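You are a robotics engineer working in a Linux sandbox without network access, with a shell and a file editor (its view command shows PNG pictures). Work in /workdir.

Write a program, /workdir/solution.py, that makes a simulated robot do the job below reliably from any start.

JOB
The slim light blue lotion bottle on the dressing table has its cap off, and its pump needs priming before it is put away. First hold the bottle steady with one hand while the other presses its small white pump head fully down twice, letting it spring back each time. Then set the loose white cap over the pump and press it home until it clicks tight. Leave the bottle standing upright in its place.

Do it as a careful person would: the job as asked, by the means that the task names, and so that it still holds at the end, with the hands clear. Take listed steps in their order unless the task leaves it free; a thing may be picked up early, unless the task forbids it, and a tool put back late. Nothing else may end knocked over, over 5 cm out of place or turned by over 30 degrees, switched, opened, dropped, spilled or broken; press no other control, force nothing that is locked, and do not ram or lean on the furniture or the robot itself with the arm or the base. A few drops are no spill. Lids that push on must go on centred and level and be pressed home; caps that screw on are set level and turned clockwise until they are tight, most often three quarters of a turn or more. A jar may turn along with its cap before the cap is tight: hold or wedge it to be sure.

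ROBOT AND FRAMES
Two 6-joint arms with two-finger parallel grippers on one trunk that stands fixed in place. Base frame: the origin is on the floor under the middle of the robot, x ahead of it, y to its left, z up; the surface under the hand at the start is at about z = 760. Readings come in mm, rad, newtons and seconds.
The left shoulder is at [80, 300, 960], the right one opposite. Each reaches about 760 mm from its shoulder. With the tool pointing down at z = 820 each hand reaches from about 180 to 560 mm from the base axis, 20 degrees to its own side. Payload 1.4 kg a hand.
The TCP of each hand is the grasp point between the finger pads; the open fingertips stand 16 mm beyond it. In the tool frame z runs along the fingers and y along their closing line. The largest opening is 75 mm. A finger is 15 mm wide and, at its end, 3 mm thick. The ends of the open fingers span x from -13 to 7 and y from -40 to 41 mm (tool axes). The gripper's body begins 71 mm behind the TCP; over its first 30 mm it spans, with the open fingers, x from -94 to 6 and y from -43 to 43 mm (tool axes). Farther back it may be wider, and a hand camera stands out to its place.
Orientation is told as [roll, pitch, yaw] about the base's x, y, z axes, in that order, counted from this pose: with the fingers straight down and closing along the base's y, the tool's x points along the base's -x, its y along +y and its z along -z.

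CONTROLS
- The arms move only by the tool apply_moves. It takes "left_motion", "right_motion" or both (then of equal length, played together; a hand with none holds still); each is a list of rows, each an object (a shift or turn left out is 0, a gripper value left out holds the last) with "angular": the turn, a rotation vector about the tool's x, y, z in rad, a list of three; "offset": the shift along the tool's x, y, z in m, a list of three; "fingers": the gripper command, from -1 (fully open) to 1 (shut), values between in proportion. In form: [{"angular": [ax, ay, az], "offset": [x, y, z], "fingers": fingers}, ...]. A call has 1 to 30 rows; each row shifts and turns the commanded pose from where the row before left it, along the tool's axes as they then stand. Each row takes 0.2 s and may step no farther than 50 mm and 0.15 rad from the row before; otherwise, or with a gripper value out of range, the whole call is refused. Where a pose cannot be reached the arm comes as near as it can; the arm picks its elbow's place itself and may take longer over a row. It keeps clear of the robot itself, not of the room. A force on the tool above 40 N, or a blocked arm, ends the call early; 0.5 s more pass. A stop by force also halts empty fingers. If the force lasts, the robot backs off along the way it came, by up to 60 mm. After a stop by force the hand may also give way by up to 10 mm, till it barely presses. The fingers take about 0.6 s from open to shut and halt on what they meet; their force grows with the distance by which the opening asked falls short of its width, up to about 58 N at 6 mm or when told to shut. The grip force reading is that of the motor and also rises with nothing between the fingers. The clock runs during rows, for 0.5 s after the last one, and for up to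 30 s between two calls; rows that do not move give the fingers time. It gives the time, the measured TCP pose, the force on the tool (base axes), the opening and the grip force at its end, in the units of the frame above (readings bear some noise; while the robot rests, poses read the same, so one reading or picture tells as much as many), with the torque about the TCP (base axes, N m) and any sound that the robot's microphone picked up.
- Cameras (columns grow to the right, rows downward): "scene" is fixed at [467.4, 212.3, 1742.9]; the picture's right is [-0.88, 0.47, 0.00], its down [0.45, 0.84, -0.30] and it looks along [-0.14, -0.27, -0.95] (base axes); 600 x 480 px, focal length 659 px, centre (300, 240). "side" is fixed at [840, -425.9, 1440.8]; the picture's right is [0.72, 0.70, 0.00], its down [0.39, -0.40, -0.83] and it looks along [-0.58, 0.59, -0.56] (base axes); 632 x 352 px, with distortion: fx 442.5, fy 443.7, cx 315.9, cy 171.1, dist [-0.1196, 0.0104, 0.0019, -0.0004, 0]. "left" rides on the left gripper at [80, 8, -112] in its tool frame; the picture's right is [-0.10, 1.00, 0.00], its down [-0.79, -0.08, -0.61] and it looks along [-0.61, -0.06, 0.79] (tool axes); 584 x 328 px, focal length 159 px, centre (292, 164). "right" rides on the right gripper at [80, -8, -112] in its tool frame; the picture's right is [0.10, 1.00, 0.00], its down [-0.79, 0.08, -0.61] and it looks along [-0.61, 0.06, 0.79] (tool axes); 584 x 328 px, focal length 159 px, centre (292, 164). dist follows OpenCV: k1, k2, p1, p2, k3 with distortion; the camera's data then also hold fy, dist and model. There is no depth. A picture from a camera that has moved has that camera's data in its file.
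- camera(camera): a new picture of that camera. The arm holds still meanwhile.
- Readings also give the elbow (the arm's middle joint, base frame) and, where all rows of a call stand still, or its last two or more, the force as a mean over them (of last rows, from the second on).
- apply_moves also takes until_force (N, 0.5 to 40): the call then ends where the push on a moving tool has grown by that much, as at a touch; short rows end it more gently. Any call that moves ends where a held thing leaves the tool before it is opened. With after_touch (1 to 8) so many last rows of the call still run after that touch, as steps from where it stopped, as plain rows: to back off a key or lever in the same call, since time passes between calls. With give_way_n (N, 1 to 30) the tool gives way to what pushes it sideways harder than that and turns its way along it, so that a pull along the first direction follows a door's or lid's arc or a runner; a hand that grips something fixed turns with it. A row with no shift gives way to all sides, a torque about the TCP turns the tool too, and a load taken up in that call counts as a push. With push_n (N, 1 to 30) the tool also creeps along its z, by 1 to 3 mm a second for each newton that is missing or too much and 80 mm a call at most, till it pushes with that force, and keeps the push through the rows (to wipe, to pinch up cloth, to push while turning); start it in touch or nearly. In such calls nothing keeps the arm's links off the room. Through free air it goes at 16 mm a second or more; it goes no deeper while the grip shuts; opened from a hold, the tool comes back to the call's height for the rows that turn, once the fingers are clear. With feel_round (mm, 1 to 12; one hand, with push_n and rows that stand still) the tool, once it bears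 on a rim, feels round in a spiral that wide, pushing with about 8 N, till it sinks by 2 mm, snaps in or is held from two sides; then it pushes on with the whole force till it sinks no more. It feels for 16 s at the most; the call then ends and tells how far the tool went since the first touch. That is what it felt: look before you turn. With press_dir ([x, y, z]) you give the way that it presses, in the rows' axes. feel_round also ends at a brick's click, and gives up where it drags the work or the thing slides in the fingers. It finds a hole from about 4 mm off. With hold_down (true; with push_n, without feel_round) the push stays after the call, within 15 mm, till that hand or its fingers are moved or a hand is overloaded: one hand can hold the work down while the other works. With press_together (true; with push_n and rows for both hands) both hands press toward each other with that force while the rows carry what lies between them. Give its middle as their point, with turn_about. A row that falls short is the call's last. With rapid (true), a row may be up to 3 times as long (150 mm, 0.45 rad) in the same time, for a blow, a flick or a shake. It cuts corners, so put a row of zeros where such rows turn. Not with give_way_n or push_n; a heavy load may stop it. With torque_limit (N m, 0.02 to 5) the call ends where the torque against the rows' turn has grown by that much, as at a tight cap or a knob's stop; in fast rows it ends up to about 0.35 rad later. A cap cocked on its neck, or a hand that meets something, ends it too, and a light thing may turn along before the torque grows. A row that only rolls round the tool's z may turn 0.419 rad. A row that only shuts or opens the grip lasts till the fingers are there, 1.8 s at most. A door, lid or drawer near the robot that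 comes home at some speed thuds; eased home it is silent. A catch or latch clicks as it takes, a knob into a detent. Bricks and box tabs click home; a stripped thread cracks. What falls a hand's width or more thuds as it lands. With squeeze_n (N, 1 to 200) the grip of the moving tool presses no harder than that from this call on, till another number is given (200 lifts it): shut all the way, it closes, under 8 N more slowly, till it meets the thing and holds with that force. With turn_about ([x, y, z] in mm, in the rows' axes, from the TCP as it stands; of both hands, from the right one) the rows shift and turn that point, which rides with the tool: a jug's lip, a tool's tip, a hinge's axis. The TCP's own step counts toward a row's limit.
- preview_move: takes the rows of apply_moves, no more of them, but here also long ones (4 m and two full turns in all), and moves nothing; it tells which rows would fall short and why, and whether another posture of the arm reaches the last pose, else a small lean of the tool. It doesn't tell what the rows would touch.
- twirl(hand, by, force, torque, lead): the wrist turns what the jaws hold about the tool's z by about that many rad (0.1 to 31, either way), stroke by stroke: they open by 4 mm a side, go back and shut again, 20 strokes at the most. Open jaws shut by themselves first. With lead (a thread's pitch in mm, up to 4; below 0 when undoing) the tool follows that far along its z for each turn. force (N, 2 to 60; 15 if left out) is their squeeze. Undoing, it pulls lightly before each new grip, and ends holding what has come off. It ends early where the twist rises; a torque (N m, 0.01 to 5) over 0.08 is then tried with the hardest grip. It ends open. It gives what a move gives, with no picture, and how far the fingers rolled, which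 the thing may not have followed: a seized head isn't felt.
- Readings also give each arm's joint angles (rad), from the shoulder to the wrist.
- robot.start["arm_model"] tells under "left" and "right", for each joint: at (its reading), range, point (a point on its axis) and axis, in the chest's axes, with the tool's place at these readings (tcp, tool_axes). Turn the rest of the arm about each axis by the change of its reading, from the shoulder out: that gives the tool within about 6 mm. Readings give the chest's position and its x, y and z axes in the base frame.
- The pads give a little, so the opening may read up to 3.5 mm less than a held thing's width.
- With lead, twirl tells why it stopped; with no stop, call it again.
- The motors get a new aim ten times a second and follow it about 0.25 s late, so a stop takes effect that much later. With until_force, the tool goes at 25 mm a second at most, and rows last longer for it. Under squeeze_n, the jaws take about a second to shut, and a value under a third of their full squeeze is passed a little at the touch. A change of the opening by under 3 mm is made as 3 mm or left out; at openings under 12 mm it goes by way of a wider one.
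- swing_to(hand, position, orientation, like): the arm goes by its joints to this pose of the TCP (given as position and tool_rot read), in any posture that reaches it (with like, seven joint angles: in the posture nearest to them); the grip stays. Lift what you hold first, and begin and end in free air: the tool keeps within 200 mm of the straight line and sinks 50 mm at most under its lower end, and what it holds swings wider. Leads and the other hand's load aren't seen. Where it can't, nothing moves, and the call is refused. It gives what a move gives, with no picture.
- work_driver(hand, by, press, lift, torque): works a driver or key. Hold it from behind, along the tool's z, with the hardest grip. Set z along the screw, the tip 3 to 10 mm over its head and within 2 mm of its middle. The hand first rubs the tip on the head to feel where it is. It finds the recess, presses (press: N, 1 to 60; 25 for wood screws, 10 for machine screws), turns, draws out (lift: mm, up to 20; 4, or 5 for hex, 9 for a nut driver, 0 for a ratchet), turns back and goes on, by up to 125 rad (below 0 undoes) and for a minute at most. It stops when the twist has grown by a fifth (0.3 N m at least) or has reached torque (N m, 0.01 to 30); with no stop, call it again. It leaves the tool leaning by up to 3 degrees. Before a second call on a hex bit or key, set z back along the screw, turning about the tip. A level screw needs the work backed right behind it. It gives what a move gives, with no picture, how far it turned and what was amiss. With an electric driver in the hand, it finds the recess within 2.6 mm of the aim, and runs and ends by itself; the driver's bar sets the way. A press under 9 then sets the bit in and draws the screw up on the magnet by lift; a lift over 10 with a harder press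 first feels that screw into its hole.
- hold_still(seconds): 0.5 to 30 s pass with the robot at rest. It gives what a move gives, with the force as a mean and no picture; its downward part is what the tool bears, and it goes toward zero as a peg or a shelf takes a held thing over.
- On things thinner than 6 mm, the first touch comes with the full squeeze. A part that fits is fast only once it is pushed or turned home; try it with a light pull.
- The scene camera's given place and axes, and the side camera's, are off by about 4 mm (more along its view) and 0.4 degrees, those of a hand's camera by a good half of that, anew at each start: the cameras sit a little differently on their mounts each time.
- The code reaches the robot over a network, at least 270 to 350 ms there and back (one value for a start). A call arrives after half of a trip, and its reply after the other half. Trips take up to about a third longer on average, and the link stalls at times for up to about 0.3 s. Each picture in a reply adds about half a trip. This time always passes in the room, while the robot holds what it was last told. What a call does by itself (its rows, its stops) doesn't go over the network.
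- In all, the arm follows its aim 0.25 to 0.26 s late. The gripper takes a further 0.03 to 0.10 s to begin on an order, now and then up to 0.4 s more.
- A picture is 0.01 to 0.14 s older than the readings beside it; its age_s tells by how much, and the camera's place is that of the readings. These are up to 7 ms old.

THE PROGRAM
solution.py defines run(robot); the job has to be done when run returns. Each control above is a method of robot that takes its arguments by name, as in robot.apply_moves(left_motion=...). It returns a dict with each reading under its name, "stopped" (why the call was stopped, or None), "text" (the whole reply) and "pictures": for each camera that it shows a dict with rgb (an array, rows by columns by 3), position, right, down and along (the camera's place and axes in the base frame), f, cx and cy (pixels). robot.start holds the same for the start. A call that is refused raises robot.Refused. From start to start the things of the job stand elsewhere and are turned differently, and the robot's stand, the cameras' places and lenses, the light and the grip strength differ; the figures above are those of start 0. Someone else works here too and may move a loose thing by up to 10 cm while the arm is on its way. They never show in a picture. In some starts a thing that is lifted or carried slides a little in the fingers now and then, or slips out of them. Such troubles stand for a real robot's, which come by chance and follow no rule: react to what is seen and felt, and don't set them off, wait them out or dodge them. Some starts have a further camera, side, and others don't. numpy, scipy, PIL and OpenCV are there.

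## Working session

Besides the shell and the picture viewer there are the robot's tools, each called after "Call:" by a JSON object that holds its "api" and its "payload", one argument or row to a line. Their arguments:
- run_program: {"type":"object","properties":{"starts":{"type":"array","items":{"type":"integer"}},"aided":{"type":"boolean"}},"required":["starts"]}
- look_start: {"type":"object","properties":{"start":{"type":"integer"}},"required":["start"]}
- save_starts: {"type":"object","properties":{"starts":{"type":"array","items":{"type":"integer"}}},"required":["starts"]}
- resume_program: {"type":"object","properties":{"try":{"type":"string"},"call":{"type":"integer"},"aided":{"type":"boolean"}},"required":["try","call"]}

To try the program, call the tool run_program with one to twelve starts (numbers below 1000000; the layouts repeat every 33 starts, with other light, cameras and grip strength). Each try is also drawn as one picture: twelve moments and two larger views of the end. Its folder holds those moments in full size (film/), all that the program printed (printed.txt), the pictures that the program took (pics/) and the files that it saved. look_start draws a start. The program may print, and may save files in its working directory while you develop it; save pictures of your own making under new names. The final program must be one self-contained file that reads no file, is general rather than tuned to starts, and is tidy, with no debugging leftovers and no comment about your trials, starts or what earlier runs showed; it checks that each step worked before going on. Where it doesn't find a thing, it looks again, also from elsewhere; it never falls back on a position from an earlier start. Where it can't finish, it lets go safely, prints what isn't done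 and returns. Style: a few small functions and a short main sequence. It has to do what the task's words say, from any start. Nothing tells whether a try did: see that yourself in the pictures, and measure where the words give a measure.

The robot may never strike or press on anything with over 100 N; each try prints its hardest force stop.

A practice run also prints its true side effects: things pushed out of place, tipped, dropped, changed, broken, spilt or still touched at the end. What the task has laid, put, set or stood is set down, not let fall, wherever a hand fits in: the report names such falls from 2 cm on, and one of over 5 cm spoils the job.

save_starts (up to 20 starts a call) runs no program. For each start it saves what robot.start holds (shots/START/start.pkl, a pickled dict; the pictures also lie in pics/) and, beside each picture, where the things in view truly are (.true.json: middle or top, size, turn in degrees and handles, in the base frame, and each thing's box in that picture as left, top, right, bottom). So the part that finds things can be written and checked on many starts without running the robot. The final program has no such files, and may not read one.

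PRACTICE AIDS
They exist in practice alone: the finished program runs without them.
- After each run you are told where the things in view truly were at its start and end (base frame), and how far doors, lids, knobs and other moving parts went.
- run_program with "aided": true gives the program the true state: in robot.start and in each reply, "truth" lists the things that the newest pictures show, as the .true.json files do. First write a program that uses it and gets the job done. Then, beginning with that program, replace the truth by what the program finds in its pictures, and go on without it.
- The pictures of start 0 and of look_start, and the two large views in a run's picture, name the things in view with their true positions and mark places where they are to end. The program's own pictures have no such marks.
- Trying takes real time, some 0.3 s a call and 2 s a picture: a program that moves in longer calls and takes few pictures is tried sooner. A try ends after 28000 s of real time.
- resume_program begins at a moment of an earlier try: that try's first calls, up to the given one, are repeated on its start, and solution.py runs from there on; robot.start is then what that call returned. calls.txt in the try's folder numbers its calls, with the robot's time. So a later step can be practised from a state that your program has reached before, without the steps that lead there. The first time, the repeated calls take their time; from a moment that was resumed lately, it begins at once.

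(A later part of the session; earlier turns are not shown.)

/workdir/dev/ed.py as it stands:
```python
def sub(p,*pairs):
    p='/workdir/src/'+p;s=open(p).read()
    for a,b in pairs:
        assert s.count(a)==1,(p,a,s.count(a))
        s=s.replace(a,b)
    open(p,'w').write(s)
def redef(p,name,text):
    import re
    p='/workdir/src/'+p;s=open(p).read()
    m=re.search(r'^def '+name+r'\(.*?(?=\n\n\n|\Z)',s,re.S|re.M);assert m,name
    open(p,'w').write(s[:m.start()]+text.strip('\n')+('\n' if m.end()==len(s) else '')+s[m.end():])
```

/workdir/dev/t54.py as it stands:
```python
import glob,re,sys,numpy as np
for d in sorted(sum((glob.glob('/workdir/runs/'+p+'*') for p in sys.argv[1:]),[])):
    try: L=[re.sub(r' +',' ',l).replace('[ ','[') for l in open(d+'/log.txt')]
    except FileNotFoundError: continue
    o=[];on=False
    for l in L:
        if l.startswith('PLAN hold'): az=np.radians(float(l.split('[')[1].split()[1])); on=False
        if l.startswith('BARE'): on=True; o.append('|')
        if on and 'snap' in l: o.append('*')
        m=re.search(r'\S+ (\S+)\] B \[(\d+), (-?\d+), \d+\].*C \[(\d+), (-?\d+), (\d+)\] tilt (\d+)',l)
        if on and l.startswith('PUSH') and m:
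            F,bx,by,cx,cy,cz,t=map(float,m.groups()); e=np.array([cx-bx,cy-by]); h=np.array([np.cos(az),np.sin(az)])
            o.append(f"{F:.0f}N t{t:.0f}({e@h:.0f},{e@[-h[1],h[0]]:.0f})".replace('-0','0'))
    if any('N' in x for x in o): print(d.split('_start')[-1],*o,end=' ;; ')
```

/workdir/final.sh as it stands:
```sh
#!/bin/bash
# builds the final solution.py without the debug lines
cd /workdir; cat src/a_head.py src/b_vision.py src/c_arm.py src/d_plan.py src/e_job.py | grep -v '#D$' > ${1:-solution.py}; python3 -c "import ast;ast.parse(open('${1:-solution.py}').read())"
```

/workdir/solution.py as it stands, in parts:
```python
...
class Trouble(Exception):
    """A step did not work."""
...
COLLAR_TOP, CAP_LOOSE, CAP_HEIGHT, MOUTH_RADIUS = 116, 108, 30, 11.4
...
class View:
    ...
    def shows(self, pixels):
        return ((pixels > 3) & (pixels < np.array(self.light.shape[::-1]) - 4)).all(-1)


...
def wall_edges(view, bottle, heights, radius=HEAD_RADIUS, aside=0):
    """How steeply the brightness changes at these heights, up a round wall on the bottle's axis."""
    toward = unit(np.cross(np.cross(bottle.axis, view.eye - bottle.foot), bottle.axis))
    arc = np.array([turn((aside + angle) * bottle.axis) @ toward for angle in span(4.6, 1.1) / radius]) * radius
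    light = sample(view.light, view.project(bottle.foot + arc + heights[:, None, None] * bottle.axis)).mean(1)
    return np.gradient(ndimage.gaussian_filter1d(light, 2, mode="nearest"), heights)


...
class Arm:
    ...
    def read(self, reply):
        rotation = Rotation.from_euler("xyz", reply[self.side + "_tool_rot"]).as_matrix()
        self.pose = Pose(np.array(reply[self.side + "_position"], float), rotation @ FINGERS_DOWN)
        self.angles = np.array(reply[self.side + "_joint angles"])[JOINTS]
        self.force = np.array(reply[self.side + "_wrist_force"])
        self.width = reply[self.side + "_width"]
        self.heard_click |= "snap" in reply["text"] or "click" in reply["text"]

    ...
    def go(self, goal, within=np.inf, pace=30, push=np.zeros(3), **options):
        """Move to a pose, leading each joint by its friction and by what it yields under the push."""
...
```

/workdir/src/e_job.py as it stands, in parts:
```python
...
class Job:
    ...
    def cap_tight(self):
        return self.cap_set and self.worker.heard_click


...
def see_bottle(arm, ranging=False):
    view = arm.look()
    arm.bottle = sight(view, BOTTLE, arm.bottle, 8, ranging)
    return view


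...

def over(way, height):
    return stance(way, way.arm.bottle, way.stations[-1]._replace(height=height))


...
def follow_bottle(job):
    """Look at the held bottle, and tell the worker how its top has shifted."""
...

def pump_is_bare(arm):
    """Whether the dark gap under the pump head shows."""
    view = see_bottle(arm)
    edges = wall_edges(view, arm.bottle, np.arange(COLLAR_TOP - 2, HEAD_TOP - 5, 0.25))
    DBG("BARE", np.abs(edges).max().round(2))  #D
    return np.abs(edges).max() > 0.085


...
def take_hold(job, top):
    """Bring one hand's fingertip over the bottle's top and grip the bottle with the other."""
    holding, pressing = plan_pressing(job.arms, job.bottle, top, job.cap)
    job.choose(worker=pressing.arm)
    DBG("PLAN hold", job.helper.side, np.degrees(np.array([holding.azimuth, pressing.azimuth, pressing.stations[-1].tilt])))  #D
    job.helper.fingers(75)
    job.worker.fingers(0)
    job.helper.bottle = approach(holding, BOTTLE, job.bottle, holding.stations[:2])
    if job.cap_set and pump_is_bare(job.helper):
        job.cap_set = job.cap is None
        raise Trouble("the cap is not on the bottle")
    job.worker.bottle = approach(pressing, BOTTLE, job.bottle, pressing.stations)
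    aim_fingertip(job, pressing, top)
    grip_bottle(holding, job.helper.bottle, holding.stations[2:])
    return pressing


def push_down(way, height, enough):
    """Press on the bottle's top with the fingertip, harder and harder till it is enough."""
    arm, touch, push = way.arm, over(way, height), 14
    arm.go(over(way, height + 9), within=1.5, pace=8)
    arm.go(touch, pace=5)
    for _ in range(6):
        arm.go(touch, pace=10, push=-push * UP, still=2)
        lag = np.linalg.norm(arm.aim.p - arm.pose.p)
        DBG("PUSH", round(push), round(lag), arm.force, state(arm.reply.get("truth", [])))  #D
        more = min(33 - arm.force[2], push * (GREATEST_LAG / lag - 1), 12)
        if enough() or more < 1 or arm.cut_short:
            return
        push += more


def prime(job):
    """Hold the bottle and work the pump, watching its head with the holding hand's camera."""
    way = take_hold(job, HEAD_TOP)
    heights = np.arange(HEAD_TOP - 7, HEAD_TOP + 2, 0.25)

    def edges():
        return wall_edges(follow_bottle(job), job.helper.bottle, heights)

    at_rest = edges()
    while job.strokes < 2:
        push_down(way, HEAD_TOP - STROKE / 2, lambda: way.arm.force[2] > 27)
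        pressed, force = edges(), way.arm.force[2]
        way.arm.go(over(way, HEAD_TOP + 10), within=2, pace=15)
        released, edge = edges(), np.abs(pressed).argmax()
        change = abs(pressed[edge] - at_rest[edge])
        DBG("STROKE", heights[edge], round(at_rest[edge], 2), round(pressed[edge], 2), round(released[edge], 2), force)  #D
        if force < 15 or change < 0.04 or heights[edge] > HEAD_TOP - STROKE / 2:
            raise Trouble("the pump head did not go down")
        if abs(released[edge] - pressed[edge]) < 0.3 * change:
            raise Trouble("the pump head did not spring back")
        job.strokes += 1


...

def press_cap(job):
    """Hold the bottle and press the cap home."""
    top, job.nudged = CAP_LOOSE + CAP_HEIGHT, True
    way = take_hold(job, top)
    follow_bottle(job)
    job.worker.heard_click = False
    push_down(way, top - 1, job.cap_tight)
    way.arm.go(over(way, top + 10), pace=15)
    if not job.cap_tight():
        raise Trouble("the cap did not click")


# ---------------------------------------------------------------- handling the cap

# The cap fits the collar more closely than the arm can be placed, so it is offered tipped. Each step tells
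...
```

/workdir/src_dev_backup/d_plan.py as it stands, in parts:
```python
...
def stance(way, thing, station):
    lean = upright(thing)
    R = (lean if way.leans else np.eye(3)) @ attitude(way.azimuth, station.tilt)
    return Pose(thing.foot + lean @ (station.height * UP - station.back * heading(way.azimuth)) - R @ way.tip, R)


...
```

View /tmp/m1.png

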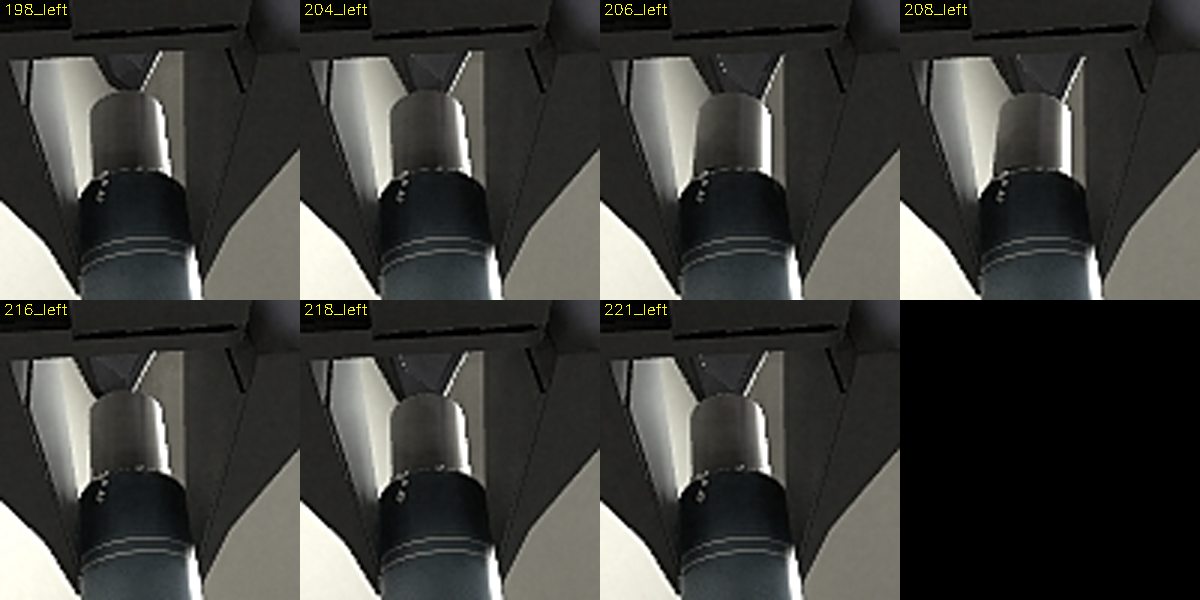

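```bash
cd /workdir && python3 - <<'E'
exec(open('/workdir/dev/ed.py').read())
sub('e_job.py',
('''def over(way, height):
    return stance(way, way.arm.bottle, way.stations[-1]._replace(height=height))''',
'''def over(way, height, ahead=0):
    return stance(way, way.arm.bottle, way.stations[-1]._replace(height=height, back=-ahead))'''),
('def push_down(way, height, enough):','def push_down(way, height, enough, ahead=0):'),
('''way.arm, over(way, height), 14
    arm.go(over(way, height + 9), within''','''way.arm, over(way, height, ahead), 14
    arm.go(over(way, height + 9, ahead), within'''),
('''def pump_is_bare(arm):
    """Whether the dark gap under the pump head shows."""
    view = see_bottle(arm)
    edges = wall_edges(view, arm.bottle,''','''def pump_is_bare(job):
    """Whether the dark gap under the pump head shows; a faint one counts only if the cap is seen elsewhere."""
    view = see_bottle(job.helper)
    edges = wall_edges(view, job.helper.bottle,'''),
('return np.abs(edges).max() > 0.085','return np.abs(edges).max() > (0.085 if job.cap else 0.13)'),
('pump_is_bare(job.helper)','pump_is_bare(job)'))
redef('e_job.py','press_cap','''
def press_cap(job):
    """Hold the bottle and press the cap home."""
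    top, job.nudged = CAP_LOOSE + CAP_HEIGHT, True
    way = take_hold(job, top)
    job.worker.heard_click = False
    for ahead in (3, 6, 0):    # the fingertip creeps back under load, and a cap pressed off its middle cocks
        follow_bottle(job)
        push_down(way, top - 1, job.cap_tight, ahead)
        way.arm.go(over(way, top + 10), pace=15)
        if job.cap_tight():
            return
    raise Trouble("the cap did not click")
''')
E
./mk.sh src/d_plan.py src/e_job.py && sed -i 's/way.arm.force\[2\] > 27/way.arm.force[2] > 32/; s/over(way, height, ahead), 14/over(way, height, ahead), (14 if ahead else 17)/' solution.py && grep -c "force\[2\] > 32\|if ahead else 17" solution.py
```

```text
2
```

Call:
{"api": "run_program", "payload": {
  "starts": [726016,213,230,117],
  "aided": true
}}

```text
start 726016: the program ran to its end; ended at 308 s after 189 calls; force stops 0; side effects: none; picture: runs/053_start726016/film.png
truly, at the start (base frame, mm): face lotion bottle middle [546.0, 88.0, 818.0], turned -160.0 degrees; face lotion bottle pump middle [546.0, 88.0, 886.0], slid to -0.0 (shut 0.0, open 4.0); face lotion bottle cap middle [490.0, 100.0, 775.0], turned -90.0 degrees; expired clay mask jar lid middle [690.0, 240.0, 798.0], turned -90.0 degrees; honey cream jar lid middle [675.0, 415.0, 797.0], turned -75.0 degrees; expired clay mask jar middle [690.0, 240.0, 781.0], turned -90.0 degrees; honey cream jar middle [675.0, 415.0, 780.0], turned -75.0 degrees; aloe cream jar lid middle [710.0, 330.0, 803.0], turned -15.0 degrees; lip balm stick cap middle [690.0, 160.0, 816.0], turned -90.0 degrees; aloe cream jar middle [710.0, 330.0, 782.0], turned -15.0 degrees; lip balm stick middle [690.0, 160.0, 792.0], turned -90.0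 degrees; enzyme mask jar lid middle [752.0, 294.0, 783.0], turned 5.0 degrees; lip balm stick cap middle [710.0, 110.0, 816.0], turned -70.0 degrees; give-away box middle [750.0, -270.0, 805.0], turned -92.0 degrees; enzyme mask jar middle [752.0, 294.0, 773.0], turned 5.0 degrees; lip balm stick middle [710.0, 110.0, 792.0], turned -70.0 degrees
truly, at the end (base frame, mm): face lotion bottle middle [550.0, 91.0, 818.0], turned -160.0 degrees; face lotion bottle pump middle [550.0, 91.0, 886.0], slid to -0.0 (shut 0.0, open 4.0); face lotion bottle cap middle [550.0, 91.0, 882.0], turned -100.0 degrees; honey cream jar lid middle [675.0, 415.0, 797.0], turned -75.0 degrees; honey cream jar middle [675.0, 415.0, 780.0], turned -75.0 degrees; expired clay mask jar lid middle [690.0, 240.0, 798.0], turned -90.0 degrees; aloe cream jar lid middle [710.0, 330.0, 803.0], turned -15.0 degrees; expired clay mask jar middle [690.0, 240.0, 781.0], turned -90.0 degrees; aloe cream jar middle [710.0, 330.0, 782.0], turned -15.0 degrees; lip balm stick cap middle [690.0, 160.0, 816.0], turned -90.0 degrees; sleep cream jar lid middle [710.0, 495.0, 797.0], turned -132.0 degrees; lip balm stick middle [690.0, 160.0, 792.0], turned -90.0 degrees; day cream jar lid middle [685.0, 575.0, 798.0], turned -40.0 degrees; enzyme mask jar lid middle [752.0, 294.0, 783.0], turned 5.0 degrees; enzyme mask jar middle [752.0, 294.0, 773.0], turned 5.0 degrees; day cream jar middle [685.0, 575.0, 781.0], turned -40.0 degrees
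truly, parts that move: face lotion bottle pump slides from 0 (shut) to 4 (open) mm: -0 at the start, -0 to 4 on the way, -0 at the end
The pump is primed and the cap is on tight.

start 213: the program ran to its end; ended at 297 s after 182 calls; force stops 0; side effects: none; picture: runs/053_start213/film.png
truly, at the start (base frame, mm): face lotion bottle middle [422.0, -18.0, 818.0], turned -160.0 degrees; face lotion bottle pump middle [422.0, -18.0, 886.0], slid to -0.0 (shut 0.0, open 4.0); honey cream jar lid middle [625.0, 365.0, 797.0], turned -75.0 degrees; honey cream jar middle [625.0, 365.0, 780.0], turned -75.0 degrees; face lotion bottle cap middle [440.0, 50.0, 775.0], turned -90.0 degrees; aloe cream jar lid middle [660.0, 280.0, 803.0], turned -15.0 degrees; expired clay mask jar lid middle [640.0, 190.0, 798.0], turned -90.0 degrees; aloe cream jar middle [660.0, 280.0, 782.0], turned -15.0 degrees; expired clay mask jar middle [640.0, 190.0, 781.0], turned -90.0 degrees; shea butter jar lid middle [678.0, 339.0, 795.0], turned -16.0 degrees; shea butter jar middle [678.0, 339.0, 779.0], turned -16.0 degrees; sleep cream jar lid middle [660.0, 445.0, 797.0], turned -132.0 degrees; lip balm stick cap middle [640.0, 110.0, 816.0], turned -90.0 degrees; give-away box middle [700.0, -320.0, 805.0], turned -92.0 degrees; lip balm stick middle [640.0, 110.0, 792.0], turned -90.0 degrees; enzyme mask jar lid middle [702.0, 244.0, 783.0], turned 5.0 degrees
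truly, at the end (base frame, mm): face lotion bottle middle [420.0, -21.0, 818.0], turned -161.0 degrees; face lotion bottle pump middle [420.0, -21.0, 886.0], slid to -0.0 (shut 0.0, open 4.0); honey cream jar lid middle [625.0, 365.0, 797.0], turned -75.0 degrees; honey cream jar middle [625.0, 365.0, 780.0], turned -75.0 degrees; aloe cream jar lid middle [660.0, 280.0, 803.0], turned -15.0 degrees; face lotion bottle cap middle [420.0, -21.0, 882.0], turned -45.0 degrees; sleep cream jar lid middle [660.0, 445.0, 797.0], turned -132.0 degrees; aloe cream jar middle [660.0, 280.0, 782.0], turned -15.0 degrees; expired clay mask jar lid middle [640.0, 190.0, 798.0], turned -90.0 degrees; day cream jar lid middle [635.0, 525.0, 798.0], turned -40.0 degrees; expired clay mask jar middle [640.0, 190.0, 781.0], turned -90.0 degrees; day cream jar middle [635.0, 525.0, 781.0], turned -40.0 degrees; give-away box middle [700.0, -320.0, 805.0], turned -92.0 degrees; eye patches carton middle [718.0, 404.0, 819.0], turned -53.0 degrees; lip balm stick cap middle [640.0, 110.0, 816.0], turned -90.0 degrees; hand cream tube middle [710.0, 493.0, 824.0], turned 25.0 degrees
truly, parts that move: face lotion bottle pump slides from 0 (shut) to 4 (open) mm: -0 at the start, -0 to 4 on the way, -0 at the end
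The pump is primed and the cap is on tight.

start 230: the program ran to its end; ended at 323 s after 205 calls; force stops 0; side effects: none; picture: runs/053_start230/film.png
truly, at the start (base frame, mm): face lotion bottle middle [552.0, 3.0, 818.0], turned -97.0 degrees; face lotion bottle pump middle [552.0, 3.0, 886.0], slid to -0.0 (shut 0.0, open 4.0); honey cream jar lid middle [625.0, 365.0, 797.0], turned -75.0 degrees; honey cream jar middle [625.0, 365.0, 780.0], turned -75.0 degrees; aloe cream jar lid middle [660.0, 280.0, 803.0], turned -15.0 degrees; face lotion bottle cap middle [440.0, 50.0, 775.0], turned -90.0 degrees; expired clay mask jar lid middle [640.0, 190.0, 798.0], turned -90.0 degrees; aloe cream jar middle [660.0, 280.0, 782.0], turned -15.0 degrees; expired clay mask jar middle [640.0, 190.0, 781.0], turned -90.0 degrees; shea butter jar lid middle [678.0, 339.0, 795.0], turned -16.0 degrees; shea butter jar middle [678.0, 339.0, 779.0], turned -16.0 degrees; sleep cream jar lid middle [660.0, 445.0, 797.0], turned -132.0 degrees; lip balm stick cap middle [640.0, 110.0, 816.0], turned -90.0 degrees; give-away box middle [700.0, -320.0, 805.0], turned -92.0 degrees; sleep cream jar middle [660.0, 445.0, 781.0], turned -132.0 degrees; lip balm stick middle [640.0, 110.0, 792.0], turned -90.0 degrees
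truly, at the end (base frame, mm): face lotion bottle middle [539.0, -4.0, 818.0], turned -98.0 degrees; face lotion bottle pump middle [539.0, -4.0, 886.0], slid to -0.0 (shut 0.0, open 4.0); honey cream jar lid middle [625.0, 365.0, 797.0], turned -75.0 degrees; honey cream jar middle [625.0, 365.0, 780.0], turned -75.0 degrees; aloe cream jar lid middle [660.0, 280.0, 803.0], turned -15.0 degrees; sleep cream jar lid middle [660.0, 445.0, 797.0], turned -132.0 degrees; aloe cream jar middle [660.0, 280.0, 782.0], turned -15.0 degrees; shea butter jar lid middle [678.0, 339.0, 795.0], turned -16.0 degrees; expired clay mask jar lid middle [640.0, 190.0, 798.0], turned -90.0 degrees; sleep cream jar middle [660.0, 445.0, 781.0], turned -132.0 degrees; day cream jar lid middle [635.0, 525.0, 798.0], turned -40.0 degrees; shea butter jar middle [678.0, 339.0, 779.0], turned -16.0 degrees; expired clay mask jar middle [640.0, 190.0, 781.0], turned -90.0 degrees; day cream jar middle [635.0, 525.0, 781.0], turned -40.0 degrees; retinol cream jar lid middle [357.0, 679.0, 794.0], turned 0.0 degrees; give-away box middle [700.0, -320.0, 805.0], turned -92.0 degrees
truly, parts that move: face lotion bottle pump slides from 0 (shut) to 4 (open) mm: -0 at the start, -0 to 4 on the way, -0 at the end
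The pump is primed and the cap is on tight.

start 117: the program ran to its end; ended at 282 s after 178 calls; force stops 0; side effects: none; picture: runs/053_start117/film.png
truly, at the start (base frame, mm): face lotion bottle middle [432.0, -92.0, 818.0], turned -63.0 degrees; face lotion bottle pump middle [432.0, -92.0, 886.0], slid to -0.0 (shut 0.0, open 4.0); face lotion bottle cap middle [490.0, 50.0, 775.0], turned -90.0 degrees; honey cream jar lid middle [675.0, 365.0, 797.0], turned -75.0 degrees; honey cream jar middle [675.0, 365.0, 780.0], turned -75.0 degrees; aloe cream jar lid middle [710.0, 280.0, 803.0], turned -15.0 degrees; expired clay mask jar lid middle [690.0, 190.0, 798.0], turned -90.0 degrees; expired clay mask jar middle [690.0, 190.0, 781.0], turned -90.0 degrees; aloe cream jar middle [710.0, 280.0, 782.0], turned -15.0 degrees; shea butter jar lid middle [728.0, 339.0, 795.0], turned -16.0 degrees; shea butter jar middle [728.0, 339.0, 779.0], turned -16.0 degrees; lip balm stick cap middle [690.0, 110.0, 816.0], turned -90.0 degrees; sleep cream jar lid middle [710.0, 445.0, 797.0], turned -132.0 degrees; lip balm stick middle [690.0, 110.0, 792.0], turned -90.0 degrees; give-away box middle [750.0, -320.0, 805.0], turned -92.0 degrees; enzyme mask jar lid middle [752.0, 244.0, 783.0], turned 5.0 degrees
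truly, at the end (base frame, mm): face lotion bottle middle [428.0, -104.0, 818.0], turned -63.0 degrees; face lotion bottle pump middle [428.0, -104.0, 886.0], slid to -0.0 (shut 0.0, open 4.0); face lotion bottle cap middle [428.0, -104.0, 882.0], turned -117.0 degrees; honey cream jar lid middle [675.0, 365.0, 797.0], turned -75.0 degrees; honey cream jar middle [675.0, 365.0, 780.0], turned -75.0 degrees; aloe cream jar lid middle [710.0, 280.0, 803.0], turned -15.0 degrees; sleep cream jar lid middle [710.0, 445.0, 797.0], turned -132.0 degrees; aloe cream jar middle [710.0, 280.0, 782.0], turned -15.0 degrees; expired clay mask jar lid middle [690.0, 190.0, 798.0], turned -90.0 degrees; shea butter jar lid middle [728.0, 339.0, 795.0], turned -16.0 degrees; day cream jar lid middle [685.0, 525.0, 798.0], turned -40.0 degrees; sleep cream jar middle [710.0, 445.0, 781.0], turned -132.0 degrees; expired clay mask jar middle [690.0, 190.0, 781.0], turned -90.0 degrees; shea butter jar middle [728.0, 339.0, 779.0], turned -16.0 degrees; day cream jar middle [685.0, 525.0, 781.0], turned -40.0 degrees; give-away box middle [750.0, -320.0, 805.0], turned -92.0 degrees
truly, parts that move: face lotion bottle pump slides from 0 (shut) to 4 (open) mm: -0 at the start, -0 to 4 on the way, -0 at the end
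The pump is primed and the cap is on tight.
```

```bash
cd /workdir && python3 dev/sum.py 053; python3 dev/t54.py 053; ./final.sh
```

```text
117: || hold left [-70 50 26] aim(-2,0)3 15N-23N-31N-33N/4.0 S128.75; 14N-22N-32N-34N/4.0 MOVED[-7,-5,0] S128.5; || pick left [-30 38] 95 || cap [-50 38 40] dr0,-1,0 al6 sk2 h2,-0,0,-0,1 0.7 107.8 (-0,108) e2 T 0,-0,108.5 Bt 0.4,-0.4; || hold left [-70 50 26] bare0.02 aim(-1,0)3 13N snap 21N || END 2 True d13 z882] tilt 0
213: || hold left [-60 60 26] aim(-2,0)1 15N/3.3 21N-32N-33N/4.0 S128.5; 14N/3.4 23N-32N-31N-34N/4.0 S128.5; || pick left [-90 42] 25 || cap [-40 42 50] dr-0,0,0 al7 sk2 h3,2,-0,3,-0 -0.1 109.0 (0,109) e3 T 0,0,108.5 Bt 0.0,0.0; || hold left [-60 60 26] bare0.02 aim(-1,-2)0 snap 11N || END 2 True d4 z882] tilt 0
230: || hold left [-70 50 36] aim(0,-0)1 13N/3.4 23N-26N/4.0 S128.0; 14N/3.5 23N-25N-25N/4.0 MOVED[-7,-6,0] S128.25; || pick right [40 42] 52 || cap [30 42 -60] dr-2,3,2 al11 sk2 h4,4,2,1,0 -0.2 109.0 (0,109) e2 T -1,-0,109.5 Bt -0.8,-0.2; || hold left [-65 55 34] bare0.04 aim(-2,-1)3 snap 13N || END 2 True d15 END 2 True B [539, -4, 818] tilt 0 | P [539, -4, 886] now -0.0
726016: || hold right [75 -45 26] aim(-0,0)2 15N/3.4 21N/4.0 SHORT(the arm would meet the other arm; short by 9.0 mm and 0.035 ) 27N/4.0 RS[-3.7 1.8 -29.] [2.5 5. -0.1] S129.25; 14N/3.5 22N-30N/4.0 SHORT(the arm would meet the other arm; short by 7.0 mm and 0.017 ) 33N/4.0 RS[-2.7 0. -15.7] [1.1 2.3 0.1] S127.0; REST left 6.1 || pick left [-10 50] 26 || cap [-20 51 70] dr7,0,-4 al7 sk5 h1,0,1,0,1 0.2 109.0 (-1,109) e1 T 0,-1,108.5 Bt 0.0,0.0; REST left 5.3 || hold right [70 -50 28] bare0.03 aim(6,-8)9 aim(2,2)1 snap 12N || END 2 True d5 z882] tilt 0
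117 | 13N t3(-1,1) * 21N t0(0,0) ;; 213 | * 11N t2(-1,0) ;; 230 | * 13N t0(0,0) ;; 726016 | * 12N t0(0,0) ;; 
```

```bash
cd /workdir && ./final.sh && cp solution.py final_v2.py && grep -c -i "DBG\|KEEP(\|truth\|open(" solution.py; awk 'length>120' solution.py | wc -l; diff final_v1.py solution.py | grep '^>' | cut -c1-130
```

```text
0
0
> def size(change):
>     """A change of pose as a length, with its turn taken at the end of a 250 mm lever."""
>     return max(np.linalg.norm(change[:3]), 250 * np.linalg.norm(change[3:]))
> 
> 
>         self.heard_click = self.cut_short = False
>         self.cut_short |= f"{self.side} hand out of reach" in reply["text"]
>         count = int(size(change) // pace) + 1
>                 self.aim, self.cut_short = self.pose, False
>             misses.append(np.linalg.norm(error[:3]))
>             if self.cut_short and not push.any():    # the robot's aim has stayed behind ours by this error
>                 self.aim, self.cut_short = moved(self.aim, -error), False
>                 continue
>         if size(twist(arm.pose, rest)) > 8:
>         if np.linalg.norm(goal.p - way.arm.pose.p) > station.doubt + 3:
>             raise Trouble(f"the {way.arm.side} hand does not get to its place")
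> def over(way, height, ahead=0):
>     return stance(way, way.arm.bottle, way.stations[-1]._replace(height=height, back=-ahead))
> def pump_is_bare(job):
>     """Whether the dark gap under the pump head shows; a faint one counts only if the cap is seen elsewhere."""
>     view = see_bottle(job.helper)
>     edges = wall_edges(view, job.helper.bottle, np.arange(COLLAR_TOP - 2, HEAD_TOP - 5, 0.25))
>     return np.abs(edges).max() > (0.085 if job.cap else 0.13)
>     if job.cap_set and pump_is_bare(job):
> def push_down(way, height, enough, ahead=0):
>     arm, touch, push = way.arm, over(way, height, ahead), 14
>     arm.go(over(way, height + 9, ahead), within=1.5, pace=8)
>         if enough() or more < 1 or arm.cut_short:
>     """Take the bottle back to its place, from which the work on its cap has pushed it."""
>     top, job.nudged = CAP_LOOSE + CAP_HEIGHT, True
>     for ahead in (3, 6, 0):    # the fingertip creeps back under load, and a cap pressed off its middle cocks
>         follow_bottle(job)
>         push_down(way, top - 1, job.cap_tight, ahead)
>         way.arm.go(over(way, top + 10), pace=15)
>         if job.cap_tight():
>             return
>     raise Trouble("the cap did not click")
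```

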